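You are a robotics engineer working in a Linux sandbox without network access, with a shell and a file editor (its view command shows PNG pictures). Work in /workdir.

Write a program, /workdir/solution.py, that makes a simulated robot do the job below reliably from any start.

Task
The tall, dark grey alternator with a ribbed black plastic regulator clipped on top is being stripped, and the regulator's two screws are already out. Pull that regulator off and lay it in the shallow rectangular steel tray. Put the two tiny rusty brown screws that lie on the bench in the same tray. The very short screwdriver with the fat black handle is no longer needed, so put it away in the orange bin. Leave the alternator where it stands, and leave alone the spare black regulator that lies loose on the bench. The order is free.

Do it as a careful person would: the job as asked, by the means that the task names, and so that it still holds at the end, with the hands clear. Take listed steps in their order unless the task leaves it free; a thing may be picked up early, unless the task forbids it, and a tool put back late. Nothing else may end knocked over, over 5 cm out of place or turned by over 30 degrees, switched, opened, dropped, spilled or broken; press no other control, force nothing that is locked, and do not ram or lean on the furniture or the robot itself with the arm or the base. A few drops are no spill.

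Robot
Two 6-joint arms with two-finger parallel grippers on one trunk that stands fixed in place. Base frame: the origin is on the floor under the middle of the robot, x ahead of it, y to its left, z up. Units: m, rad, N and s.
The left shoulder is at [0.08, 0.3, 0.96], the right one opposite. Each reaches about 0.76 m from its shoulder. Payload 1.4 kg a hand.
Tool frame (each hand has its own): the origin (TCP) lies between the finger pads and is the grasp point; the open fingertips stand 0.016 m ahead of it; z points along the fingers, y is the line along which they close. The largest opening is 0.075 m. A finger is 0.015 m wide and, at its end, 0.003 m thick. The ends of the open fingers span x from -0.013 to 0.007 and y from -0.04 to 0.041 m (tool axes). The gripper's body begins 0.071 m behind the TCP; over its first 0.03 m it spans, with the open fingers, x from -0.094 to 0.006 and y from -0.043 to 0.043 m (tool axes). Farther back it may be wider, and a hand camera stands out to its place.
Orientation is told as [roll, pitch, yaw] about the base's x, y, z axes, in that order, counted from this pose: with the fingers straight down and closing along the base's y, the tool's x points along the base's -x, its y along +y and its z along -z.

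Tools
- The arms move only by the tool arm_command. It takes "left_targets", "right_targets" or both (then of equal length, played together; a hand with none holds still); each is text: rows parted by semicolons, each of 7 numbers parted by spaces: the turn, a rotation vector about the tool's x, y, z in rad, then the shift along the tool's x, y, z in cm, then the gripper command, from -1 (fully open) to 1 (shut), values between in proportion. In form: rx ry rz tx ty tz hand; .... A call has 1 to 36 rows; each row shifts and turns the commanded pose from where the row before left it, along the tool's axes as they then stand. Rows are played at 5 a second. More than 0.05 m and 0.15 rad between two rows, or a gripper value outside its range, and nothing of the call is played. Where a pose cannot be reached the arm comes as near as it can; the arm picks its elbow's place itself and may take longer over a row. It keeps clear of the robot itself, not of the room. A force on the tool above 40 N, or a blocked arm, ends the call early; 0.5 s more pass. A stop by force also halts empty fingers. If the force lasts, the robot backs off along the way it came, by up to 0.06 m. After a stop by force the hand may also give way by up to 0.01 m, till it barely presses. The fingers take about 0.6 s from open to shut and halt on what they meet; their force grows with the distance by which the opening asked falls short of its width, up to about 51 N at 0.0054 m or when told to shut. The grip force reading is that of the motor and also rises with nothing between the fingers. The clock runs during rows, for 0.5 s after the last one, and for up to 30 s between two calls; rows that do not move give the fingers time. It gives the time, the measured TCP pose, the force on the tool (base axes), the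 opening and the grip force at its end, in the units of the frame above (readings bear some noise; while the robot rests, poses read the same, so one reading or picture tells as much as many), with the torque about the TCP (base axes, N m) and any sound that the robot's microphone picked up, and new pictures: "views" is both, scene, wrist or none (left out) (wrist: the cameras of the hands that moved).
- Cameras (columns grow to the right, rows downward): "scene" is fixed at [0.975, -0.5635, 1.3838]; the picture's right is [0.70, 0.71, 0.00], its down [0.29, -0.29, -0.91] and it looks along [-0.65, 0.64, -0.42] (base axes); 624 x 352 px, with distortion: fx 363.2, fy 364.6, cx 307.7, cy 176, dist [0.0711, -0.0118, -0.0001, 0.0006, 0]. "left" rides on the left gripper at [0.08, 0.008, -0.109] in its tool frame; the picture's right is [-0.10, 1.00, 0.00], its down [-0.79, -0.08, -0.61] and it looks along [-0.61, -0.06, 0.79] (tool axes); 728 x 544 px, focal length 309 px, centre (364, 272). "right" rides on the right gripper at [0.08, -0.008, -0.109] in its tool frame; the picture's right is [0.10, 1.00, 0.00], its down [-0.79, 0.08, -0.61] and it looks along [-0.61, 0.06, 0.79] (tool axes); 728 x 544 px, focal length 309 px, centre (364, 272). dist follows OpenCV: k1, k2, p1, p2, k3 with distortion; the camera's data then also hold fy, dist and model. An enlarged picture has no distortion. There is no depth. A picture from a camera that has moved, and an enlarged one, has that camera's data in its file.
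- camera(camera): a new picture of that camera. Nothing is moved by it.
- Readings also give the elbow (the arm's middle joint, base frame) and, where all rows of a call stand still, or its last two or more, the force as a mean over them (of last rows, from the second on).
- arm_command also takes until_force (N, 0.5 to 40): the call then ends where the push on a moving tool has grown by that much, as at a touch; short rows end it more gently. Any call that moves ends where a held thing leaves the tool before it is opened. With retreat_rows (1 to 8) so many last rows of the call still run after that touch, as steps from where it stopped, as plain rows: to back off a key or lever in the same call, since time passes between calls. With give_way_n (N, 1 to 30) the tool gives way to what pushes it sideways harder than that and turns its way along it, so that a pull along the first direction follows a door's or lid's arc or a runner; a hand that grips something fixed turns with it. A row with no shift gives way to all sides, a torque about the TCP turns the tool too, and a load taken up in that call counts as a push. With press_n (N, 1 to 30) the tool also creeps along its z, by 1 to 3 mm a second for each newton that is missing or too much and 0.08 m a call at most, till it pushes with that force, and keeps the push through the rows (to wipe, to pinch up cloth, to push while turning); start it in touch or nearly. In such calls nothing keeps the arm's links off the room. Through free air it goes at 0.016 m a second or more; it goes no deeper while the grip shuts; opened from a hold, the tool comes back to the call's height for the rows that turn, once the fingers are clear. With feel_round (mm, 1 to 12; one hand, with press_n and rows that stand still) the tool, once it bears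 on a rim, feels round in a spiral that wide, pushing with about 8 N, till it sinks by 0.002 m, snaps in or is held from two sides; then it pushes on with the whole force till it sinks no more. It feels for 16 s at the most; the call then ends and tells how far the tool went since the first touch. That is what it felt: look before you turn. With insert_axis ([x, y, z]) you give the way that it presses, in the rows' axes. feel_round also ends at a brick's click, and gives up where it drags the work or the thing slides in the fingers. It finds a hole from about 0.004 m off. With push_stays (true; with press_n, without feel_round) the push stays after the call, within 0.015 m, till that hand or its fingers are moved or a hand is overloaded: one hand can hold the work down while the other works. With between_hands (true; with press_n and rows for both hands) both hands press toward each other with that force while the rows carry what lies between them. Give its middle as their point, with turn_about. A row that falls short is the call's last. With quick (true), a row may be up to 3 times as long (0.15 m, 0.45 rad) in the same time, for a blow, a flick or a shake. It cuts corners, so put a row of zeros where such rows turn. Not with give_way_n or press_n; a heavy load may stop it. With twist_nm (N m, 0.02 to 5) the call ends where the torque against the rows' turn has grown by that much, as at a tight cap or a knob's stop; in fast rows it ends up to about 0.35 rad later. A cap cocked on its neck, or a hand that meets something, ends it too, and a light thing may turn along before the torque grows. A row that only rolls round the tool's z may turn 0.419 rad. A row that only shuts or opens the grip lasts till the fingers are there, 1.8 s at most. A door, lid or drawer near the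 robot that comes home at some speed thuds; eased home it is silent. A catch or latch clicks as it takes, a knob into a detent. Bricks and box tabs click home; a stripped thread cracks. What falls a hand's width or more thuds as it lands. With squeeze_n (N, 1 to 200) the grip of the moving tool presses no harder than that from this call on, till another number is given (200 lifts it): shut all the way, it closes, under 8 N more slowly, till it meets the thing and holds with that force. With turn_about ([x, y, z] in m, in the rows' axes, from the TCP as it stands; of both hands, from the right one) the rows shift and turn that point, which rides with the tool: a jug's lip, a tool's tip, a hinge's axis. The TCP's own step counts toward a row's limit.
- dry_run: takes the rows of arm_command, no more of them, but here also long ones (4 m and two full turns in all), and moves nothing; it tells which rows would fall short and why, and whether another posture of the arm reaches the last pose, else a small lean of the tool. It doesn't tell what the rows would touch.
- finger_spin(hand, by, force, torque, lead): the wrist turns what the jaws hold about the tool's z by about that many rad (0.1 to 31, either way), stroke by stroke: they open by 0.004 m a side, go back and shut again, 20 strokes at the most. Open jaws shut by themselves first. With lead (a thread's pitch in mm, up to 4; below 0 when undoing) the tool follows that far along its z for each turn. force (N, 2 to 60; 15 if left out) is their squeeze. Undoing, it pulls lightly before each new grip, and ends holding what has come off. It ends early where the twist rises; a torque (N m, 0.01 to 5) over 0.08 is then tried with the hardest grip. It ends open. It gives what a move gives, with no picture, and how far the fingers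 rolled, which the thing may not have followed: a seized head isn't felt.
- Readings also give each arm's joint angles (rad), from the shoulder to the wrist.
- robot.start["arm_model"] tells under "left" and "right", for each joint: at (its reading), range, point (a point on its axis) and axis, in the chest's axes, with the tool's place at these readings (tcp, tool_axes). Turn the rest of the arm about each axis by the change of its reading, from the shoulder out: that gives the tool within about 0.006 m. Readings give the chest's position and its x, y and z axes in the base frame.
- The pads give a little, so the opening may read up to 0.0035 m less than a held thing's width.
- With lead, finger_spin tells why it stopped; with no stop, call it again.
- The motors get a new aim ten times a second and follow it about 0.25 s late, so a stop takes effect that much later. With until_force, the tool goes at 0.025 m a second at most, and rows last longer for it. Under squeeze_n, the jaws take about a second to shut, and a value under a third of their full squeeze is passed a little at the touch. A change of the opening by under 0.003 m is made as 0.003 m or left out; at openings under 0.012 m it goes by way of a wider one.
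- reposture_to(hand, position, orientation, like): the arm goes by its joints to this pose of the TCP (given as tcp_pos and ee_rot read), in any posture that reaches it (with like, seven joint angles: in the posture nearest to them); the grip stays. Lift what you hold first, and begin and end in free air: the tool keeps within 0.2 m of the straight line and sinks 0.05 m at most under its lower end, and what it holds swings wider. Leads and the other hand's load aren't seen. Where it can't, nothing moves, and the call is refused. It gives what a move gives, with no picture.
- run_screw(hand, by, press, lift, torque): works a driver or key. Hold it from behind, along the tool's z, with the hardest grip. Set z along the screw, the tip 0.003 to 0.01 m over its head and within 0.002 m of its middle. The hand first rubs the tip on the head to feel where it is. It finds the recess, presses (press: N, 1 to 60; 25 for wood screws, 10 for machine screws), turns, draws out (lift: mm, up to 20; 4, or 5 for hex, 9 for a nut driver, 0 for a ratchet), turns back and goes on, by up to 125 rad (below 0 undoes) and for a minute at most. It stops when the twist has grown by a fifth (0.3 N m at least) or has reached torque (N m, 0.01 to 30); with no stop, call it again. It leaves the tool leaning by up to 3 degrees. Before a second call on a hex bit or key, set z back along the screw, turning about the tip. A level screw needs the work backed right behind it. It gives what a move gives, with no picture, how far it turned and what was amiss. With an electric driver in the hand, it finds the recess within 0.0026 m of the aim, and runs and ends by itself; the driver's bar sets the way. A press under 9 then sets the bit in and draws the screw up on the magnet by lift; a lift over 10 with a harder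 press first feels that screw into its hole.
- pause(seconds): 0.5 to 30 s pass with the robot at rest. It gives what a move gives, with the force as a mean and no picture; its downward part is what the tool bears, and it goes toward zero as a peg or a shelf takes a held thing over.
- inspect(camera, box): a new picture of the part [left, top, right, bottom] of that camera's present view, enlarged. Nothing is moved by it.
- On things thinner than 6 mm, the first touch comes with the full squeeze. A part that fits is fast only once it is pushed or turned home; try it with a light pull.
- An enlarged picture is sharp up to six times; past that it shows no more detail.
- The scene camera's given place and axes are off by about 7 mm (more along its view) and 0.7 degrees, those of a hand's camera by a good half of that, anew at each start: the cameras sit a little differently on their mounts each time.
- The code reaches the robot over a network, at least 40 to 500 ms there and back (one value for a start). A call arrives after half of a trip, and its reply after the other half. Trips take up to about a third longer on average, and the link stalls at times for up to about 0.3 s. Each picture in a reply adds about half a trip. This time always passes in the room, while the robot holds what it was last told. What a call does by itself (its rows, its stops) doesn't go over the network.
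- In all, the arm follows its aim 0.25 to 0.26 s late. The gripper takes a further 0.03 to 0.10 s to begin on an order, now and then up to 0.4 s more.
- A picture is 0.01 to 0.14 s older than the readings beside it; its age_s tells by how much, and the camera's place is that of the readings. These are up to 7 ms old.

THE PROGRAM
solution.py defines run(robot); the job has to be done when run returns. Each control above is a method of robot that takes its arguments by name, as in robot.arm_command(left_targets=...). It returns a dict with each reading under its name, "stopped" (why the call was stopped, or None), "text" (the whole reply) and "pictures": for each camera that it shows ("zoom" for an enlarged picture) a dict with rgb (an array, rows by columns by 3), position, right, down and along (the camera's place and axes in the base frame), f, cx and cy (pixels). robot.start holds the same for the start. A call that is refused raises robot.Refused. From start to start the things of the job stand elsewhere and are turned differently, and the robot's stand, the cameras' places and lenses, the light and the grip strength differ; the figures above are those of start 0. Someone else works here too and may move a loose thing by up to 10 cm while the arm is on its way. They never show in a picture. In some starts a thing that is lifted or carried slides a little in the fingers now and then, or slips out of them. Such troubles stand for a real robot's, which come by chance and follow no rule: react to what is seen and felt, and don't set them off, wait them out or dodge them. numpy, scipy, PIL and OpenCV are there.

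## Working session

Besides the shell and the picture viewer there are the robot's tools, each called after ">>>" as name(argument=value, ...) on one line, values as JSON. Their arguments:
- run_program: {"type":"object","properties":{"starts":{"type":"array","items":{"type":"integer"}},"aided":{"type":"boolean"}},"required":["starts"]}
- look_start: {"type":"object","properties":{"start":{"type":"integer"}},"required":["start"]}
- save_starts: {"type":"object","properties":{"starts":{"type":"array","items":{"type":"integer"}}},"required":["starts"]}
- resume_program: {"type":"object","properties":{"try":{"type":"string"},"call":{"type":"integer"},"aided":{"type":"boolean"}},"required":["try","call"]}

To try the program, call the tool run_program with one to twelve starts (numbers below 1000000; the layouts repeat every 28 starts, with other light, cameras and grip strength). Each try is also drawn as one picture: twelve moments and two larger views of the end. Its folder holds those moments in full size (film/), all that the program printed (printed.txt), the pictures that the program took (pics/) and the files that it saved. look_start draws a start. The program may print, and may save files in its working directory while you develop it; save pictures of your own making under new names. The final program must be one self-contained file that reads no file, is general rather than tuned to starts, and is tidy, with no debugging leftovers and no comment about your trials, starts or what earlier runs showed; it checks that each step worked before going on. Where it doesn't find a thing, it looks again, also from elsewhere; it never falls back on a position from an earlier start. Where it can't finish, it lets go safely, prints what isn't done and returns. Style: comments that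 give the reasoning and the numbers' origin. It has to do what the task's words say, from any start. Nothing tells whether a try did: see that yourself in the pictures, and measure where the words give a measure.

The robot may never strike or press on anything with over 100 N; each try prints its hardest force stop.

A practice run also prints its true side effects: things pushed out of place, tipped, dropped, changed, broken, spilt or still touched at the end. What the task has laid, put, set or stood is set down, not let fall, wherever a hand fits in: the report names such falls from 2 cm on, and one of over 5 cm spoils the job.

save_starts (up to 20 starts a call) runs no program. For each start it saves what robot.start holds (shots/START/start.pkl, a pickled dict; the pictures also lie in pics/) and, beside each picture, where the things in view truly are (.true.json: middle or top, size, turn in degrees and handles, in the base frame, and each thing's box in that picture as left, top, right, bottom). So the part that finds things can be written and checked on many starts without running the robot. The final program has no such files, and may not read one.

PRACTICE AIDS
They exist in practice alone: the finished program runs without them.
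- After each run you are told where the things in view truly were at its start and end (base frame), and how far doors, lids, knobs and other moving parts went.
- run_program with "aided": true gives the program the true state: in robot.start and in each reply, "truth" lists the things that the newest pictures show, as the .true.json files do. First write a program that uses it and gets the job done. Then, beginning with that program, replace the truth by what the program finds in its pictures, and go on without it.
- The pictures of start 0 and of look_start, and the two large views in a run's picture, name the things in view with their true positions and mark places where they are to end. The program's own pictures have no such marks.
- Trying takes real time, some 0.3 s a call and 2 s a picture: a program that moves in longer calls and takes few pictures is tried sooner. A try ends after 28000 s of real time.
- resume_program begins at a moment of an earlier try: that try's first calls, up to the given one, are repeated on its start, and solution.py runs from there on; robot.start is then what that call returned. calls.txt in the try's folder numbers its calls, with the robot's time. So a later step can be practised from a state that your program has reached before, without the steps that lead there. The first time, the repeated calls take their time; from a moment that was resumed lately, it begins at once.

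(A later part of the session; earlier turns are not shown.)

```bash
cd /workdir && sed -n 1,330p src/i_job.py
```

```text
# ---------------------------------------------------------------- the job

# What a look from the front misses: behind the near walls, and on either side of the alternator.
NOOKS = [(TRAY, (-0.065, 0, 0)), (BIN, (-0.04, 0, 0)), (ALTERNATOR, (0.04, -0.12, 0)),
         (ALTERNATOR, (0.04, 0.12, 0))]
SPARE = 0.010  # the fingers open by so much to let go
HARMLESS_FALL = 0.045  # a part that falls into its place from higher up is laid down anew
ATTEMPTS = 10  # rounds of looking and acting for one part; the screwdriver needs three at best


def bearing(hand, point):
    return np.arctan2(*(point[:2] - hand.chain.shoulder[:2])[::-1])


class Load:
    """What a hand holds, as points from its fingertips in the tool's axes."""

    def __init__(self, part, form, pose, stance, width):
        """The jaws have lined the thing up with themselves and centred it, but left its pitch."""
        axes, swing = tool_axes(stance), np.cos(pose[3] - stance[3])
        ahead, pitch = np.sign(swing), np.arctan2(np.sin(pose[4]), np.cos(pose[4]) * abs(swing))
        self.part, self.width, self.flip = part, width, np.arccos(ahead)
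        self.lean = stance[4] - ahead * pitch  # at which it is level
        self.origin = (pose[:3] - stance[:3]) @ axes * (1, 0, 1)
        lined_up = posed(pose, stance[3] + self.flip, pitch, ahead * stance[5])
        self.body, blade = (self.origin + turned(points, lined_up) @ axes
                            for points in (form.body, form.blade))
        self.points, self.middle = np.r_[self.body, blade], self.body.mean(0)
        self.hangs = False

    def has_slid(self, hand):
        """True once, when the round handle has slid so far that the fingertips close above its
        thickest part. From then on it is given room to hang 20 mm lower."""
        if self.part is not SCREWDRIVER or self.hangs or hand.reading.opening > self.width - 0.0012:
            return False
        self.points = np.r_[self.points, self.points - 0.02 * tool_axes(hand.stance)[2]]
        self.hangs = True
        return True

    def resting(self, x, y, floor, heading, lean):
        """The stance in which it rests on this floor with its middle at x, y."""
        axes = tool_axes(posed((x, y, floor), heading, lean))
        xy = (x, y) - axes[:2] @ self.middle
        return posed((*xy, floor - (self.body @ axes[2]).min()), heading, lean)

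    def pose_below(self, stance, bench):
        xy = stance[:2] + tool_axes(stance)[:2] @ self.origin
        return posed((*xy, bench + self.part.height), stance[3] + self.flip)


class Job:
    def __init__(self, robot):
        self.hands = [Hand(robot, side) for side in ("left", "right")]
        self.room = None
        self.laid = set()  # the parts that came down gently and were not touched since
        self.touched = False  # has a hand gone for a part in this round?

    def prepare(self):
        """Look over the bench, calibrate the arms on it, and note where things seem to be."""
        for hand in self.hands:  # up and back from the bench's edge first
            hand.move(posed((0.33, hand.stance[1], hand.chain.points[1, 2] + 0.02), 0, 10 * DEG))
        shots = {hand: survey(hand) for hand in self.hands}
        for hand in self.hands:
            hand.find_fingers(shots[hand])
        spots = calibrate(self.hands, [(hand, *shot) for hand in shots for shot in shots[hand]])
        for hand in self.hands:
            grey = colour_at([hand.view(*shot) for shot in shots[hand]], spots)
            # No channel is dimmed, so that overexposed white stays white.
            hand.balance, hand.home = grey.max() / grey, hand.stance
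        self.room = Room(spots, [hand.view(*shot) for hand in self.hands for shot in shots[hand]])
        log('bench %.4f' % self.room.bench)
        for thing in (TRAY, BIN, SEATED, SCREWDRIVER, *SCREWS):
            found = thing.find(self.room.views, WHOLE_BENCH, self.room, proof=0.7)
            if found:
                self.room.note(thing, found[0])
        for thing in (SEATED, BIN, TRAY):  # the hands do not go down before these are known
            if thing not in self.room.poses:
                self.locate(thing)
        self.room.first_poses = dict(self.room.poses)

    # ------------------------------------------------------------ moving

    def hand_for(self, point):
        """The hand that holds something, or else the nearer one; the one on the tray's side
        counts as 12 cm nearer, since most of the work is its own."""
        tray = self.room.poses.get(TRAY, np.zeros(3))

        def way(shoulder):
            return distance(shoulder, point[:3]) - 0.12 * (shoulder[1] * tray[1] > 0)

        return min(self.hands, key=lambda hand: (hand.load is None, way(hand.chain.shoulder)))

    @staticmethod
    def shape(hand, opening=0):
        points = gripper_points(max(opening, hand.reading.opening))
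        return points if hand.load is None else np.r_[points, hand.load.points]

    def check_hold(self, hand, stopped):
        """The fingers go on shutting when a load slips out, so the opening tells of it."""
        if hand.load is not None and stopped:
            hand.set_opening(0)  # time for the fingers to shut, if they are empty
        if hand.load is not None and hand.reading.opening < 0.3 * hand.load.width:
            load, hand.load = hand.load, None
            self.room.poses[load.part] = load.pose_below(hand.stance, self.room.bench)
            lowest = hand.stance[2] + (load.body @ tool_axes(hand.stance)[2]).min()
            if lowest - self.room.bench < HARMLESS_FALL:
                self.laid.add(load.part)
            hand.set_opening(0.02)  # the fingers may have caught an end of it
            raise Trouble(f"the {load.part.name} slipped out of the fingers")

    def step(self, hand, stance, speed):
        """One straight move; sag and friction leave the hand 22 mm off at the worst."""
        stopped = hand.move(stance, speed)["stopped"]
        log('   step', hand.side, np.r_[stance[:3] * 1e3, stance[3:] / DEG], (hand.stance - stance)[:3] * 1e3, '%.1f' % (hand.reading.opening * 1e3), hand.reading.force)
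        self.check_hold(hand, stopped)
        if stopped or distance(hand.stance[:3], stance[:3]) > 0.03:
            raise Trouble(f"the {hand.side} hand was held up")
        if hand.load is not None and hand.load.has_slid(hand):  # the way is then planned anew
            raise Trouble(f"the {hand.load.part.name} slid in the fingers")

    def travel(self, hand, goal):
        for stance in Route(self.room, hand, goal, self.shape(hand)).corners():
            self.step(hand, stance, 0.12 if hand.load is None else 0.08)

    def park(self, but=None):
        for hand in self.hands:
            away = distance(hand.stance[:3], hand.home[:3]) > 0.03
            if away and hand is not but and hand.load is None:
                self.travel(hand, hand.home)

    def go_in(self, hand, stance, start):
        """From the start of the way in to its end, gently; returns what is missing of it."""
        if distance(hand.stance[:2], start[:2]) > 0.004:
            self.step(hand, start, 0.04)
        # A flat way leads under an overhang, where a few mm of height count: it is crept all along.
        back, stopped = unit(start[:3] - stance[:3]), None
        if back[2] > 0.6:  # friction alone reads up to 15 N
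            stopped = hand.move(stance + posed(0.008 * back), 0.04, until_force=18)["stopped"]
        miss = stance[:3] - hand.stance[:3] if stopped else hand.creep(stance)
        self.check_hold(hand, stopped)
        return miss

    # ------------------------------------------------------------ looking

    def look_at(self, point):
        """Pictures of a place from three sides, each as steep as the arm's reach allows. The hand
        stays short of the alternator's shaft: the back of the bench is full of tall things."""
        room, hand, views = self.room, self.hand_for(point), []
        farthest = room.posts[ALTERNATOR][0][0] if ALTERNATOR in room.posts else room.front + 0.08
        self.park(but=hand)
        for side in np.array([30, 0, -30]) * DEG * np.sign(hand.stance[1] - point[1]):
            heading = bearing(hand, point) - side
            options = [(0.03 * lean + 0.1 * way + 0.02 * abs(askew),
                        backed_off(posed(point, heading + askew, lean), way))
                       for way, askew, lean in grid((0.11, 0.14, 0.18, 0.22),
                                                    np.arange(-20, 21, 10) * DEG,
                                                    np.arange(10, 61, 5) * DEG)]
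            options = [(cost + 0.02 * room.obscured(stance[:3] + tool_axes(stance) @ CAMERA, point),
                        stance) for cost, stance in options if stance[0] < farthest]
            stance, _ = room.choose([hand], options, self.shape(hand, WIDEST),
                                    lambda s: raised(s, -0.025))
            if stance is not None:
                self.travel(hand, stance)
                if hand.load is None and hand.reading.opening < 0.04:  # they are in the view
                    hand.set_opening(WIDEST)
                views.append(hand.look())
        for box in (TRAY, BIN):
            if views and box in room.poses and distance(room.poses[box][:2], point[:2]) < 0.16:
                for pose in box.find(views, around(room.poses[box], 0.2), room, proof=1.6)[:1]:
                    room.note(box, pose)
        return views

    def spot(self, forms, lead):
        """Look at one place; returns the form of a thing that fits best there, or None. A good
        match that lies well aside gets a look of its own, and the two looks are rated together."""
        views = []
        for _ in range(2):
            views += self.look_at(lead)
            found = [(rating / form.least_rating, form, pose) for form in forms if views
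                     for rating, pose in form.rated(views, around(lead), self.room)]
            proof, form, pose = max(found, key=lambda entry: entry[0], default=(0, None, lead))
            if proof < 0.75 or distance(pose[:3], lead[:3]) < 0.04:
                break
            lead = pose
        if proof < 1:
            return None
        self.room.note(form, pose)
        return form

    def leads(self, forms):
        """Places to look at: where the thing was and the nooks near that, what a new look round
        suggests, and the other nooks."""
        room = self.room
        last = [room.poses[form] for form in forms if form in room.poses][:1]
        nooks = [placed([offset], room.poses[thing])[0, :2] for thing, offset in NOOKS
                 if thing in room.poses and isinstance(forms[0], Part)]
        nooks = [np.r_[xy, room.bench + forms[0].height] for xy in nooks]
        near = [bool(last) and distance(nook[:2], last[0][:2]) < 0.12 for nook in nooks]
        yield from last + [nook for nook, is_near in zip(nooks, near) if is_near]
        self.park()
        room.views = [hand.view(*shot) for hand in self.hands if hand.load is None
                      for shot in survey(hand)]
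        yield from forms[0].find(room.views, WHOLE_BENCH, room, proof=0.5)[:2]
        if len(forms) > 1:
            yield from room.newly_black(room.views, Chart(*WHOLE_BENCH, 3 * MM))[:3]
        yield from (nook for nook, is_near in zip(nooks, near) if not is_near)

    def locate(self, *forms):
        """Find a thing in one of the forms that it may have now; returns that form."""
        for lead in self.leads(forms):
            form = self.spot(forms, lead)
            if form:
                return form
        raise Trouble(f"the {forms[0].name} was not found")

    def locate_regulator(self):
        poses = self.room.poses
        if not any(form in poses for form in LOOSE):
            return self.locate(SEATED)
        form, place = (REGULATOR, REGULATOR) if REGULATOR in self.laid else (CROOKED, SEATED)
        return place in poses and self.spot([form], poses[place]) or self.locate(*LOOSE)

    def moved_box(self, view):
        """A container that this view plainly shows in a new place, or None."""
        for box in (TRAY, BIN):
            found = box.find([view], around(self.room.poses[box], 0.2), self.room, proof=2)
            if found and not alike(found[0], self.room.poses[box], 0.014):
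                return box
        return None

    def confirm(self, hand, thing):
        """A last look from the start of the way in: is the thing still there? So flat a view tells
        little of a small thing's distance, so it only corrects the pose sideways."""
        view, pose = hand.look(), self.room.poses[thing]
        if view.place[2] < pose[2] + 0.01:  # behind flat fingers the camera sees nothing of it
            return True
        if isinstance(thing, Container):
            found = thing.find([view], around(pose, 0.2), self.room)
            return bool(found) and alike(found[0], pose, 0.008)
        if self.moved_box(view):
            return False
        if isinstance(thing, (Screw, MountedRegulator)):
            view = hand.zoom(view, pose[:3], 0.05)
        ray = unit(pose[:3] - view.place)
        across = unit(np.cross(ray, UP))
        for seen in thing.find([view], around(pose, 0.08), self.room, proof=0.6):
            miss = seen[:3] - pose[:3]
            if np.linalg.norm(np.cross(miss, ray)) < 0.007 and np.linalg.norm(miss) < 0.02:
                log('   sideways %.1f' % (miss @ across * 1e3))
                self.room.note(thing, pose + posed(miss @ across * across))
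                return True
        return False

    def approach(self, hand, thing, plan, way_in):
        """Go to the start of the way in, and again if things have moved; returns the stance."""
        poses, unmoved = self.room.poses, False
        for _ in range(4):
            self.park(but=hand)
            before, stance = dict(poses), plan()
            if stance is None:
                raise Trouble(f"the {hand.side} hand finds no room at the {thing.name}")
            self.travel(hand, way_in(stance))
            if unmoved or self.confirm(hand, thing):
                return moved_along(stance, before[thing], poses[thing])
            if self.locate(*forms_of(thing)) is not thing:
                break
            unmoved = all(alike(before[t], poses[t], 0.008) for t in (thing, TRAY, BIN))
        raise Trouble(f"the {thing.name} does not keep still")

    # ------------------------------------------------------------ picking up and laying down

    def way_in(self, form, stance):
        return (BIN if self.room.holds(BIN, form) else form).way_in(stance)

    def grasp(self, hand, form):
        """The opening and the stance of the grip with the most room, or None."""
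        room, pose, found = self.room, self.room.poses[form], []
        way_in = functools.partial(self.way_in, form)
        leeway = [ALTERNATOR if isinstance(form, MountedRegulator) else form], 3 * MM
        for rank, (opening, points) in enumerate(form.grips):
            # Nothing else may come between the fingers, and neither of them below the bench.
            between = grid((0,), np.linspace(-1, 1, 17) * opening / 2, (0,))
            jaws = np.r_[gripper_points(opening), between, between + (-0.03, 0, -0.03)]
            options = [(cost, raised(stance, max(0, room.bench - stance[2] + np.abs(
                tool_axes(stance)[2, :2]) @ (0.005, opening / 2))))
                       for cost, stance in form.grasps(pose, opening, points, bearing(hand, pose))]
            stance, merit = room.choose([hand], options, jaws, way_in, *leeway)
            if stance is not None:
                found.append((merit - form.rank_cost * rank, opening, stance))
                if merit > CLEAR - form.rank_cost:  # no later grip can beat it
                    break
        return max(found, key=lambda entry: entry[0])[1:] if found else None

    def pick(self, hand, part, form):
        """Grip and lift a part; the opening shows whether the fingers have it."""
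        def plan():
            opening, stance = self.grasp(hand, form) or (hand.reading.opening, None)
            hand.set_opening(opening)
            return stance

        stance = self.approach(hand, form, plan, functools.partial(self.way_in, form))
        top, opening, self.touched = self.way_in(form, stance), hand.reading.opening, True
        if np.abs(self.go_in(hand, stance, top)).max() > 0.006:
            trouble = "met something"
        else:
            if form in SCREWS:  # the fingertips sweep along the bench, or they pass over it
                hand.bear_down(self.room.bench)
            hand.set_opening(0, squeeze_n=form.squeeze)
            log('  grip %.1f' % (hand.reading.opening * 1e3), hand.reading.force)
            width = hand.reading.opening
            trouble = f"shut to {width / MM:.1f} mm"
            if form.widths[0] < width < form.widths[1]:
                hand.load = Load(part, form, self.room.poses[form], hand.stance, width)
                self.room.clear_away(part)
                self.laid.discard(part)
                if self.lift(hand, stance, top, form.lift_speed):
                    return
                hand.load, trouble = None, "could not lift"
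            hand.set_opening(opening)
        self.room.snags.append(stance)
        self.step(hand, top, 0.05)
        raise Trouble(f"the fingers {trouble} at the {form.name}")

    def rake(self, screw):
        """Draw a screw out from under the alternator, where open fingers do not fit. Shut and
        tilted, they reach in behind it from the side."""
        room, shape, options = self.room, gripper_points(0), []
        for heading, lean, tilt in grid(np.arange(-30, 91, 5), np.arange(0, 36, 5),
```

```bash
cd /workdir && sed -n 330,700p src/i_job.py
```

```text
        for heading, lean, tilt in grid(np.arange(-30, 91, 5), np.arange(0, 36, 5),
                                        np.outer((1, -1), (20, 35, 46, 52, 58)).flat) * DEG:
            x, _, z = tool_axes(posed(UP, 0, lean, tilt)) @ shape[shape[:, 2] > -0.03].T
            behind = 0.010 - x[z < z.min() + 0.01].min()  # half the screw and 4 mm to spare
            foot = posed((*room.poses[screw][:2], room.bench), heading, lean, tilt)
            options.append((0, shifted(foot, behind, 0.003 * np.sign(tilt), MM - z.min())))

        def ways(stance):
            """In from the side, and the stroke toward the robot."""
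            return (shifted(stance, 0, -0.03 * np.sign(stance[5]), 0.01),
                    shifted(stance, -0.028, 0, 0))

        (stance, _), hand = max(((room.choose([hand], options, shape, ways, [screw]), hand)
                                 for hand in self.hands), key=lambda entry: entry[0][1])
        if stance is None:
            raise Trouble("no hand gets at the screw")
        side, end = ways(stance)
        self.park(but=hand)
        hand.set_opening(0)
        self.travel(hand, side)
        for goal in (side, stance, end):
            hand.creep(goal)
        room.note(screw, room.poses[screw] + (end - stance) / 2)
        self.step(hand, ways(end)[0], 0.04)

    def lift(self, hand, stance, top, speed):
        """Straight up if there is room, as the way in may begin beyond the bench's edge."""
        path = np.linspace(stance, raised(stance, top[2] - stance[2]), 5)
        gaps = [self.room.clearance(point, self.shape(hand)) for point in path]
        if min(gaps) > min(gaps[0], 0.008) - MM and hand.reaches(path[-1]):
            top = path[-1]
        stopped = hand.move(top, speed)["stopped"]
        log('   lift', (hand.stance - top)[:3] * 1e3, '%.1f' % (hand.reading.opening * 1e3), hand.reading.force)
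        self.check_hold(hand, stopped)
        if hand.load.has_slid(hand):  # here it can be put back and gripped better
            self.let_go(hand, raised(stance, 0.01), top)
            raise Trouble("the screwdriver slid in the fingers")
        return distance(hand.stance[:3], top[:3]) < 0.022

    def let_go(self, hand, stance, top):
        """Lower the load till it rests, open a little, and draw back."""
        lowest = [(p @ tool_axes(stance)[2]).min() for p in (hand.load.points, hand.load.body)]
        if self.go_in(hand, stance, top)[2] < -0.02 - np.ptp(lowest):  # a blade may touch first
            self.room.snags.append(stance)
            self.step(hand, top, 0.05)
            raise Trouble(f"the {hand.load.part.name} met something on its way down")
        self.release(hand, top)

    def release(self, hand, top):
        self.room.note(hand.load.part, hand.load.pose_below(hand.stance, self.room.bench))
        hand.load = None
        hand.set_opening(min(hand.reading.opening + SPARE, WIDEST))
        self.step(hand, top, 0.05)

    @staticmethod
    def leans(load):
        """Options (cost, lean) to lay a load down; at another lean it lands on one end."""
        tips = [(abs(wrap(change, np.pi)), load.lean + change)
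                for change in np.arange(-180, 180, 5) * DEG]
        return [(load.part.tip_cost * tip, lean) for tip, lean in tips
                if 0 < lean < 72 * DEG and tip < load.part.most_tip + DEG]

    def lay_in(self, hand, box):
        """Set the load down at the place in the container that has the most room."""
        def plan():
            pose, floor = self.room.poses[box], self.room.bench + box.floor
            options = [(cost + more, hand.load.resting(*placed([(x, y, 0)], pose)[0, :2], floor,
                                                       pose[3] + heading, lean))
                       for cost, x, y, heading in hand.load.part.places
                       for more, lean in self.leans(hand.load)]
            shape = self.shape(hand, hand.reading.opening + SPARE)
            for short in (0, 0.005, 0.01):  # where the hand does not fit, it lets go just above
                higher = [(cost, raised(stance, short)) for cost, stance in options]
                stance, _ = self.room.choose([hand], higher, shape, box.way_in)
                if stance is not None:
                    return stance
            return None

        stance = self.approach(hand, box, plan, box.way_in)
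        part = hand.load.part
        self.let_go(hand, stance, box.way_in(stance))
        self.laid.add(part)

    def free_places(self, load, toward):
        """Options (cost, stance) to lay a load on bare bench, well away from its edge."""
        room, chart, options = self.room, Chart(*SHARED_BENCH, 2 * MM), []
        bare = room.bare_bench(chart)
        footprint = grid(np.arange(-15, 40, 3), np.arange(-24, 25, 3), (0,)) * MM
        for heading in np.arange(-50, 51, 10) * DEG:
            pattern = footprint @ turn([0, 0, -heading])
            covered = 1 - chart.correlate(bare, pattern, 1 / len(pattern))
            for i, j in np.argwhere(covered[::2, ::2] < 0.08) * 2:
                point = np.r_[chart.xy[i, j], room.bench]
                inland = room.inland(point)
                if inland > 0.016 and room.beside_boxes(point) > 0:
                    cost = (0.05 * covered[i, j] + 0.002 * abs(heading)
                            + 0.3 * max(0, 0.03 - inland) + 0.05 * distance(point[:2], toward[:2]))
                    options += [(cost + 0.01 * abs(lean - load.lean),
                                 load.resting(*point, heading, lean))
                                for lean in np.array([26, 32, 38, 44]) * DEG]
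        return options

    def lay_on_bench(self, hands, toward):
        """The first hand lays its load where all these hands reach it."""
        hand, part = hands[0], hands[0].load.part
        above = functools.partial(raised, height=0.03)
        for _ in range(3):
            stance, _ = self.room.choose(hands, self.free_places(hand.load, toward),
                                         self.shape(hand, part.grips[0][0]), above)
            if stance is None:
                break
            self.travel(hand, above(stance))
            moved = self.moved_box(hand.look())
            if not moved:
                return self.let_go(hand, stance, above(stance))
            self.locate(moved)
        raise Trouble(f"there is no free place for the {part.name}")

    # ------------------------------------------------------------ the steps

    def advance(self, part):
        """Look where the part is and bring it one stage on; True once it is seen in its place."""
        room = self.room
        taker = min(self.hands, key=lambda h: distance(h.chain.shoulder, room.poses[part.box][:3]))
        hand = next((hand for hand in self.hands if hand.load is not None), None)
        if hand is None:
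            form = self.locate_regulator() if part is REGULATOR else self.locate(*forms_of(part))
            inside = room.holds(part.box, form)
            if inside and part in self.laid:
                return True
            near = self.hand_for(room.poses[form])
            hand = next((hand for hand in sorted(self.hands, key=lambda h: h is not near)
                         if self.grasp(hand, form) is not None), None)
            if hand is None:
                if inside:  # it fell in, and where the fingers cannot set it right
                    return True
                if part not in SCREWS:
                    raise Trouble(f"no hand gets at the {form.name}")
                self.rake(part)
                return False
            self.pick(hand, part, form)
        if hand is taker:
            self.lay_in(hand, part.box)
        else:  # neither arm reaches both ends of the bench
            self.lay_on_bench([hand, taker], room.poses[part.box])
        return False

    def unload(self, hand):
        """Get rid of a load without letting it fall: on bare bench, or else on what is below."""
        try:
            self.lay_on_bench([hand], hand.stance)
        except Trouble:
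            if hand.load is not None:
                top = hand.stance
                hand.move(np.r_[top[:2], self.room.bench, top[3:]], 0.025, until_force=15)
                self.release(hand, top)

    def put_away(self, part):
        """Returns None when it is done, or else what stood in the way."""
        troubles = []
        for _ in range(ATTEMPTS):
            log('==', part.name)
            try:
                if self.advance(part):
                    return None
            except Trouble as trouble:
                log('TROUBLE', trouble)
                troubles.append(str(trouble))
                # A grip can be tried another way; other trouble that comes twice will stay.
                if troubles.count(troubles[-1]) == (4 if "fingers" in troubles[-1] else 2):
                    break
        for hand in self.hands:
            if hand.load is not None:
                self.unload(hand)
        return troubles[-1] if troubles else "it was not seen there"


def run(robot):
    # The screws go first: they lie on the only free strip of the bench, where the screwdriver
    # changes hands and where a falling regulator would hit them.
    parts = (*SCREWS, SCREWDRIVER, REGULATOR)
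    job, undone = Job(robot), dict.fromkeys(parts, "it was not begun")
    try:
        job.prepare()
        # Laid things may be moved too. So the screws are checked before the regulator joins them,
        # and all is looked over until a round passes in which nothing had to be touched.
        for order in ((*SCREWS, SCREWDRIVER, *SCREWS, REGULATOR), parts, parts):
            job.touched = False
            for part in order:
                undone[part] = job.put_away(part)
            if not job.touched:
                break
        job.park()
    except Trouble as trouble:
        print(f"Stopped: {trouble}.")
    for part, reason in undone.items():
        if reason:
            print(f"Not done: the {part.name} into the {part.box.name}: {reason}.")
```

>>> run_program(starts=[152,153,154,155,156,157])

```text
start 152: the program ran to its end; ended at 527 s after 270 calls; force stops 0; side effects: none; picture: runs/074_start152/film.png
truly, at the start (base frame, m): worn regulator middle [0.498, 0.036, 1.022], turned -78.0 degrees; steel parts tray top [0.51, -0.125, 0.883], turned 0.0 degrees; steel parts tray middle [0.51, -0.125, 0.891], turned 0.0 degrees; regulator screw middle [0.406, -0.077, 0.886], turned 140.0 degrees; stubby screwdriver middle [0.545, 0.237, 0.896], turned -90.0 degrees; orange parts bin middle [0.49, -0.25, 0.915], turned 0.0 degrees; red test lead middle [0.401, 0.185, 0.831]; black test lead middle [0.401, 0.154, 0.806]; red test probe middle [0.434, 0.151, 0.885], turned -22.0 degrees; red tool tin middle [0.471, 0.413, 0.892], turned -19.0 degrees; cross bit middle [0.463, 0.424, 0.89], turned -105.0 degrees; cross-peen hammer middle [0.46, -0.535, 0.894], turned -102.0 degrees; red tin lid middle [0.491, 0.469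, 0.892], turned to 180.0 degrees (shut 0.0, open 180.0); digital multimeter middle [0.562, 0.313, 0.901], turned -86.0 degrees; black test probe middle [0.469, 0.089, 0.885], turned -26.0 degrees; small bench drawer middle [0.544, -0.225, 0.753], slid to 0.0 (shut 0.0, open 0.32)
truly, at the end (base frame, m): worn regulator middle [0.523, -0.125, 0.898], turned -91.0 degrees; steel parts tray top [0.509, -0.125, 0.883], turned 0.0 degrees; regulator screw middle [0.473, -0.104, 0.888], turned 29.0 degrees; steel parts tray middle [0.509, -0.125, 0.891], turned 0.0 degrees; regulator screw middle [0.467, -0.143, 0.888], turned 176.0 degrees; stubby screwdriver middle [0.487, -0.249, 0.899], turned -91.0 degrees; orange parts bin middle [0.49, -0.25, 0.915], turned 0.0 degrees; red tool tin middle [0.471, 0.413, 0.892], turned -19.0 degrees; cross-peen hammer middle [0.46, -0.535, 0.894], turned -102.0 degrees; red test probe middle [0.434, 0.151, 0.885], turned -22.0 degrees; red test lead middle [0.401, 0.185, 0.831]; digital multimeter middle [0.562, 0.313, 0.901], turned -86.0 degrees; wrench socket middle [0.637, 0.263, 1.07], turned to 0.0 degrees (shut 0.0, open 360.0); red tin lid middle [0.491, 0.469, 0.892], turned to 180.0 degrees (shut 0.0, open 180.0); black test probe middle [0.469, 0.089, 0.885], turned -26.0 degrees; black test lead middle [0.402, 0.154, 0.806]
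truly, parts that move: red tin lid turns from 0 (shut) to 180 (open) degrees: 180 at the start, 180 to 180 on the way, 180 at the end; small bench drawer slides from 0 (shut) to 320 (open) mm: 0 at the start, 0 to 0 on the way, 0 at the end; multimeter dial turns from -100 (shut) to 100 (open) degrees: 0 at the start, 0 to 0 on the way, 0 at the end; wrench socket turns from 0 (shut) to 360 (open) degrees: 0 at the start, 0 to 0 on the way, 0 at the end; yellow hold button slides from 0 (shut) to 2 (open) mm: -0 at the start, -0 to -0 on the way, -0 at the end; wrench trigger slides from 0 (shut) to 7 (open) mm: -0 at the start, -0 to -0 on the way, -0 at the end; battery release button slides from 0 (shut) to 2 (open) mm: -0 at the start, -0 to -0 on the way, -0 at the end; wrench direction switch slides from -3 (shut) to 3 (open) mm: -3 at the start, -3 to -3 on the way, -3 at the end

start 153: the program ran to its end; ended at 415 s after 246 calls; force stops 0; side effects: none; picture: runs/074_start153/film.png
truly, at the start (base frame, m): worn regulator middle [0.548, 0.086, 1.022], turned -78.0 degrees; steel parts tray top [0.56, -0.075, 0.883], turned 0.0 degrees; regulator screw middle [0.451, -0.008, 0.886], turned -179.0 degrees; steel parts tray middle [0.56, -0.075, 0.891], turned 0.0 degrees; regulator screw middle [0.457, -0.11, 0.886], turned 160.0 degrees; stubby screwdriver middle [0.595, 0.287, 0.896], turned -90.0 degrees; orange parts bin middle [0.54, -0.2, 0.915], turned 0.0 degrees; red test lead middle [0.451, 0.235, 0.831]; red test probe middle [0.484, 0.201, 0.885], turned -22.0 degrees; black test lead middle [0.451, 0.204, 0.806]; cross bit middle [0.513, 0.46, 0.89], turned -103.0 degrees; black test probe middle [0.519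, 0.139, 0.885], turned -26.0 degrees; red tool tin middle [0.521, 0.463, 0.892], turned -19.0 degrees; cross bit middle [0.513, 0.474, 0.89], turned -105.0 degrees; multimeter dial middle [0.603, 0.362, 0.915], turned to 0.0 degrees (shut -100.0, open 100.0); flat bit middle [0.551, 0.457, 0.89], turned -117.0 degrees
truly, at the end (base frame, m): worn regulator middle [0.579, -0.075, 0.898], turned -91.0 degrees; steel parts tray top [0.56, -0.074, 0.883], turned 0.0 degrees; regulator screw middle [0.511, -0.089, 0.89], turned 145.0 degrees; steel parts tray middle [0.56, -0.074, 0.891], turned 0.0 degrees; regulator screw middle [0.518, -0.056, 0.888], turned -172.0 degrees; stubby screwdriver middle [0.536, -0.198, 0.899], turned -88.0 degrees; orange parts bin middle [0.54, -0.2, 0.915], turned 0.0 degrees; red test probe middle [0.484, 0.201, 0.885], turned -22.0 degrees; cross-peen hammer middle [0.51, -0.485, 0.894], turned -102.0 degrees; red test lead middle [0.451, 0.235, 0.831]; red tool tin middle [0.521, 0.463, 0.892], turned -19.0 degrees; cross bit middle [0.513, 0.474, 0.89], turned -105.0 degrees; black test probe middle [0.519, 0.139, 0.885], turned -26.0 degrees; black test lead middle [0.451, 0.204, 0.806]; multimeter dial middle [0.603, 0.362, 0.915], turned to 0.0 degrees (shut -100.0, open 100.0); digital multimeter middle [0.612, 0.363, 0.901], turned -86.0 degrees
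truly, parts that move: multimeter dial turns from -100 (shut) to 100 (open) degrees: 0 at the start, 0 to 0 on the way, 0 at the end; wrench socket turns from 0 (shut) to 360 (open) degrees: 0 at the start, 0 to 0 on the way, 0 at the end; wrench trigger slides from 0 (shut) to 7 (open) mm: -0 at the start, -0 to -0 on the way, -0 at the end; wrench direction switch slides from -3 (shut) to 3 (open) mm: -3 at the start, -3 to -3 on the way, -3 at the end; small bench drawer slides from 0 (shut) to 320 (open) mm: 0 at the start, 0 to 0 on the way, 0 at the end; yellow hold button slides from 0 (shut) to 2 (open) mm: -0 at the start, -0 to -0 on the way, -0 at the end; battery release button slides from 0 (shut) to 2 (open) mm: -0 at the start, -0 to -0 on the way, -0 at the end

start 154: the program ran to its end; ended at 446 s after 257 calls; force stops 0; side effects: none; picture: runs/074_start154/film.png
truly, at the start (base frame, m): worn regulator middle [0.548, 0.036, 1.022], turned -78.0 degrees; steel parts tray top [0.56, -0.125, 0.883], turned 0.0 degrees; regulator screw middle [0.461, -0.113, 0.886], turned -18.0 degrees; steel parts tray middle [0.56, -0.125, 0.891], turned 0.0 degrees; stubby screwdriver middle [0.595, 0.237, 0.896], turned -90.0 degrees; orange parts bin middle [0.54, -0.25, 0.915], turned 0.0 degrees; red test lead middle [0.451, 0.185, 0.831]; red tool tin middle [0.521, 0.413, 0.892], turned -19.0 degrees; cross bit middle [0.513, 0.424, 0.89], turned -105.0 degrees; black test lead middle [0.451, 0.154, 0.806]; red test probe middle [0.484, 0.151, 0.885], turned -22.0 degrees; multimeter dial middle [0.603, 0.312, 0.915], turned to 0.0 degrees (shut -100.0, open 100.0); digital multimeter middle [0.612, 0.313, 0.901],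 turned -86.0 degrees; red tin lid middle [0.541, 0.469, 0.892], turned to 180.0 degrees (shut 0.0, open 180.0); black test probe middle [0.519, 0.089, 0.885], turned -26.0 degrees; cross-peen hammer middle [0.51, -0.535, 0.894], turned -102.0 degrees
truly, at the end (base frame, m): worn regulator middle [0.577, -0.127, 0.898], turned -89.0 degrees; steel parts tray top [0.56, -0.125, 0.883], turned 0.0 degrees; regulator screw middle [0.512, -0.142, 0.89], turned -22.0 degrees; steel parts tray middle [0.56, -0.125, 0.891], turned 0.0 degrees; regulator screw middle [0.515, -0.113, 0.888], turned 171.0 degrees; stubby screwdriver middle [0.537, -0.25, 0.899], turned -92.0 degrees; orange parts bin middle [0.54, -0.25, 0.915], turned 0.0 degrees; red test probe middle [0.484, 0.151, 0.885], turned -22.0 degrees; cross bit middle [0.513, 0.424, 0.89], turned -105.0 degrees; red tool tin middle [0.521, 0.413, 0.892], turned -19.0 degrees; red test lead middle [0.451, 0.185, 0.831]; cross-peen hammer middle [0.51, -0.535, 0.894], turned -102.0 degrees; multimeter dial middle [0.603, 0.312, 0.915], turned to 0.0 degrees (shut -100.0, open 100.0); red tin lid middle [0.541, 0.469, 0.892], turned to 180.0 degrees (shut 0.0, open 180.0); digital multimeter middle [0.612, 0.313, 0.901], turned -86.0 degrees; black test lead middle [0.451, 0.154, 0.806]
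truly, parts that move: multimeter dial turns from -100 (shut) to 100 (open) degrees: 0 at the start, 0 to 0 on the way, 0 at the end; red tin lid turns from 0 (shut) to 180 (open) degrees: 180 at the start, 180 to 180 on the way, 180 at the end; wrench socket turns from 0 (shut) to 360 (open) degrees: 0 at the start, 0 to 0 on the way, 0 at the end; wrench direction switch slides from -3 (shut) to 3 (open) mm: -3 at the start, -3 to -3 on the way, -3 at the end; small bench drawer slides from 0 (shut) to 320 (open) mm: 0 at the start, 0 to 0 on the way, 0 at the end; wrench trigger slides from 0 (shut) to 7 (open) mm: -0 at the start, -0 to -0 on the way, -0 at the end; yellow hold button slides from 0 (shut) to 2 (open) mm: -0 at the start, -0 to -0 on the way, -0 at the end

start 155: the program ran to its end; ended at 472 s after 260 calls; force stops 0; side effects: none; picture: runs/074_start155/film.png
truly, at the start (base frame, m): worn regulator middle [0.598, 0.036, 1.022], turned -78.0 degrees; steel parts tray top [0.61, -0.125, 0.883], turned 0.0 degrees; regulator screw middle [0.509, -0.112, 0.886], turned -130.0 degrees; steel parts tray middle [0.61, -0.125, 0.891], turned 0.0 degrees; regulator screw middle [0.515, -0.077, 0.886], turned -129.0 degrees; stubby screwdriver middle [0.645, 0.237, 0.896], turned -90.0 degrees; orange parts bin middle [0.59, -0.25, 0.915], turned 0.0 degrees; red test lead middle [0.501, 0.185, 0.831]; black test lead middle [0.501, 0.154, 0.806]; red test probe middle [0.534, 0.151, 0.885], turned -22.0 degrees; red tool tin middle [0.571, 0.413, 0.892], turned -19.0 degrees; cross bit middle [0.563, 0.424, 0.89], turned -105.0 degrees; cross-peen hammer middle [0.56, -0.535, 0.894], turned -102.0 degrees; multimeter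 dial middle [0.653, 0.312, 0.915], turned to 0.0 degrees (shut -100.0, open 100.0); red tin lid middle [0.591, 0.469, 0.892], turned to 180.0 degrees (shut 0.0, open 180.0); digital multimeter middle [0.662, 0.313, 0.901], turned -86.0 degrees
truly, at the end (base frame, m): worn regulator middle [0.626, -0.124, 0.898], turned -90.0 degrees; steel parts tray top [0.61, -0.125, 0.883], turned 0.0 degrees; regulator screw middle [0.568, -0.106, 0.89], turned -143.0 degrees; steel parts tray middle [0.61, -0.125, 0.891], turned 0.0 degrees; regulator screw middle [0.566, -0.14, 0.89], turned -125.0 degrees; stubby screwdriver middle [0.589, -0.25, 0.899], turned -90.0 degrees; orange parts bin middle [0.59, -0.25, 0.915], turned 0.0 degrees; red test probe middle [0.534, 0.151, 0.885], turned -22.0 degrees; cross bit middle [0.563, 0.424, 0.89], turned -105.0 degrees; red tool tin middle [0.571, 0.413, 0.892], turned -19.0 degrees; red test lead middle [0.501, 0.185, 0.831]; cross-peen hammer middle [0.56, -0.535, 0.894], turned -102.0 degrees; multimeter dial middle [0.653, 0.312, 0.915], turned to 0.0 degrees (shut -100.0, open 100.0); black test lead middle [0.501, 0.154, 0.806]; red tin lid middle [0.591, 0.469, 0.892], turned to 180.0 degrees (shut 0.0, open 180.0); black test probe middle [0.569, 0.089, 0.885], turned -26.0 degrees
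truly, parts that move: multimeter dial turns from -100 (shut) to 100 (open) degrees: 0 at the start, 0 to 0 on the way, 0 at the end; red tin lid turns from 0 (shut) to 180 (open) degrees: 180 at the start, 180 to 180 on the way, 180 at the end; small bench drawer slides from 0 (shut) to 320 (open) mm: 0 at the start, 0 to 0 on the way, 0 at the end; wrench socket turns from 0 (shut) to 360 (open) degrees: 0 at the start, 0 to 0 on the way, 0 at the end; wrench direction switch slides from -3 (shut) to 3 (open) mm: -3 at the start, -3 to -3 on the way, -3 at the end; yellow hold button slides from 0 (shut) to 2 (open) mm: -0 at the start, -0 to -0 on the way, -0 at the end; battery release button slides from 0 (shut) to 2 (open) mm: -0 at the start, -0 to -0 on the way, -0 at the end; wrench trigger slides from 0 (shut) to 7 (open) mm: -0 at the start, -0 to -0 on the way, -0 at the end

start 156: the program ran to its end; ended at 446 s after 260 calls; force stops 0; side effects: none; picture: runs/074_start156/film.png
truly, at the start (base frame, m): worn regulator middle [0.548, 0.036, 1.022], turned -78.0 degrees; steel parts tray top [0.56, -0.125, 0.883], turned 0.0 degrees; regulator screw middle [0.452, -0.145, 0.886], turned -19.0 degrees; steel parts tray middle [0.56, -0.125, 0.891], turned 0.0 degrees; stubby screwdriver middle [0.595, 0.237, 0.896], turned -90.0 degrees; orange parts bin middle [0.54, -0.25, 0.915], turned 0.0 degrees; red test lead middle [0.451, 0.185, 0.831]; red tool tin middle [0.521, 0.413, 0.892], turned -19.0 degrees; black test lead middle [0.451, 0.154, 0.806]; red test probe middle [0.484, 0.151, 0.885], turned -22.0 degrees; multimeter dial middle [0.603, 0.312, 0.915], turned to 0.0 degrees (shut -100.0, open 100.0);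 digital multimeter middle [0.612, 0.313, 0.901], turned -86.0 degrees; red tin lid middle [0.541, 0.469, 0.892], turned to 180.0 degrees (shut 0.0, open 180.0); black test probe middle [0.519, 0.089, 0.885], turned -26.0 degrees; cross-peen hammer middle [0.51, -0.535, 0.894], turned -102.0 degrees; spare regulator middle [0.637, 0.166, 0.894], turned -138.0 degrees
truly, at the end (base frame, m): worn regulator middle [0.576, -0.126, 0.898], turned -91.0 degrees; steel parts tray top [0.56, -0.126, 0.883], turned 0.0 degrees; regulator screw middle [0.512, -0.106, 0.89], turned -31.0 degrees; steel parts tray middle [0.56, -0.126, 0.891], turned 0.0 degrees; regulator screw middle [0.517, -0.142, 0.89], turned -32.0 degrees; stubby screwdriver middle [0.541, -0.25, 0.899], turned -91.0 degrees; orange parts bin middle [0.54, -0.25, 0.915], turned 0.0 degrees; red tool tin middle [0.521, 0.413, 0.892], turned -19.0 degrees; red test probe middle [0.484, 0.151, 0.885], turned -22.0 degrees; cross-peen hammer middle [0.51, -0.535, 0.894], turned -102.0 degrees; red test lead middle [0.451, 0.185, 0.831]; multimeter dial middle [0.603, 0.312, 0.915], turned to 0.0 degrees (shut -100.0, open 100.0); red tin lid middle [0.541, 0.469, 0.892], turned to 180.0 degrees (shut 0.0, open 180.0); digital multimeter middle [0.612, 0.313, 0.901], turned -86.0 degrees; black test lead middle [0.452, 0.154, 0.806]; black test probe middle [0.519, 0.089, 0.885], turned -26.0 degrees
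truly, parts that move: multimeter dial turns from -100 (shut) to 100 (open) degrees: 0 at the start, 0 to 0 on the way, 0 at the end; red tin lid turns from 0 (shut) to 180 (open) degrees: 180 at the start, 180 to 180 on the way, 180 at the end; small bench drawer slides from 0 (shut) to 320 (open) mm: 0 at the start, 0 to 0 on the way, 0 at the end; wrench socket turns from 0 (shut) to 360 (open) degrees: 0 at the start, 0 to 0 on the way, 0 at the end; wrench trigger slides from 0 (shut) to 7 (open) mm: -0 at the start, -0 to -0 on the way, -0 at the end; wrench direction switch slides from -3 (shut) to 3 (open) mm: -3 at the start, -3 to -3 on the way, -3 at the end; battery release button slides from 0 (shut) to 2 (open) mm: -0 at the start, -0 to -0 on the way, -0 at the end; yellow hold button slides from 0 (shut) to 2 (open) mm: -0 at the start, -0 to -0 on the way, -0 at the end

start 157: the program ran to its end; ended at 512 s after 276 calls; force stops 0; side effects: none; picture: runs/074_start157/film.png
truly, at the start (base frame, m): worn regulator middle [0.598, 0.036, 1.022], turned -78.0 degrees; steel parts tray top [0.61, -0.125, 0.883], turned 0.0 degrees; regulator screw middle [0.503, -0.087, 0.886], turned -69.0 degrees; steel parts tray middle [0.61, -0.125, 0.891], turned 0.0 degrees; regulator screw middle [0.52, -0.05, 0.886], turned -90.0 degrees; stubby screwdriver middle [0.645, 0.237, 0.896], turned -90.0 degrees; orange parts bin middle [0.594, -0.25, 0.915], turned 1.0 degrees; red test lead middle [0.501, 0.185, 0.831]; black test lead middle [0.501, 0.154, 0.806]; red test probe middle [0.534, 0.151, 0.885], turned -22.0 degrees; red tool tin middle [0.571, 0.413, 0.892], turned -19.0 degrees; cross-peen hammer middle [0.56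, -0.535, 0.894], turned -102.0 degrees; multimeter dial middle [0.653, 0.312, 0.915], turned to 0.0 degrees (shut -100.0, open 100.0); red tin lid middle [0.591, 0.469, 0.892], turned to 180.0 degrees (shut 0.0, open 180.0); digital multimeter middle [0.662, 0.313, 0.901], turned -86.0 degrees; black test probe middle [0.569, 0.089, 0.885], turned -26.0 degrees
truly, at the end (base frame, m): worn regulator middle [0.629, -0.123, 0.898], turned -90.0 degrees; steel parts tray top [0.61, -0.125, 0.883], turned 0.0 degrees; regulator screw middle [0.565, -0.141, 0.89], turned -96.0 degrees; steel parts tray middle [0.61, -0.125, 0.891], turned 0.0 degrees; regulator screw middle [0.566, -0.102, 0.89], turned -114.0 degrees; stubby screwdriver middle [0.591, -0.248, 0.899], turned -91.0 degrees; orange parts bin middle [0.594, -0.25, 0.915], turned 1.0 degrees; red test probe middle [0.534, 0.151, 0.885], turned -22.0 degrees; red test lead middle [0.501, 0.185, 0.831]; red tool tin middle [0.571, 0.413, 0.892], turned -19.0 degrees; cross-peen hammer middle [0.56, -0.535, 0.894], turned -102.0 degrees; black test lead middle [0.501, 0.154, 0.806]; multimeter dial middle [0.653, 0.312, 0.915], turned to 0.0 degrees (shut -100.0, open 100.0); red tin lid middle [0.591, 0.469, 0.892], turned to 180.0 degrees (shut 0.0, open 180.0); black test probe middle [0.569, 0.089, 0.885], turned -26.0 degrees; digital multimeter middle [0.662, 0.313, 0.901], turned -86.0 degrees
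truly, parts that move: multimeter dial turns from -100 (shut) to 100 (open) degrees: 0 at the start, 0 to 0 on the way, 0 at the end; red tin lid turns from 0 (shut) to 180 (open) degrees: 180 at the start, 180 to 180 on the way, 180 at the end; small bench drawer slides from 0 (shut) to 320 (open) mm: 0 at the start, 0 to 0 on the way, 0 at the end; wrench socket turns from 0 (shut) to 360 (open) degrees: 0 at the start, 0 to 0 on the way, 0 at the end; wrench direction switch slides from -3 (shut) to 3 (open) mm: -3 at the start, -3 to -3 on the way, -3 at the end; wrench trigger slides from 0 (shut) to 7 (open) mm: -0 at the start, -0 to -0 on the way, -0 at the end; yellow hold button slides from 0 (shut) to 2 (open) mm: -0 at the start, -0 to -0 on the way, -0 at the end; battery release button slides from 0 (shut) to 2 (open) mm: -0 at the start, -0 to -0 on the way, -0 at the end
```

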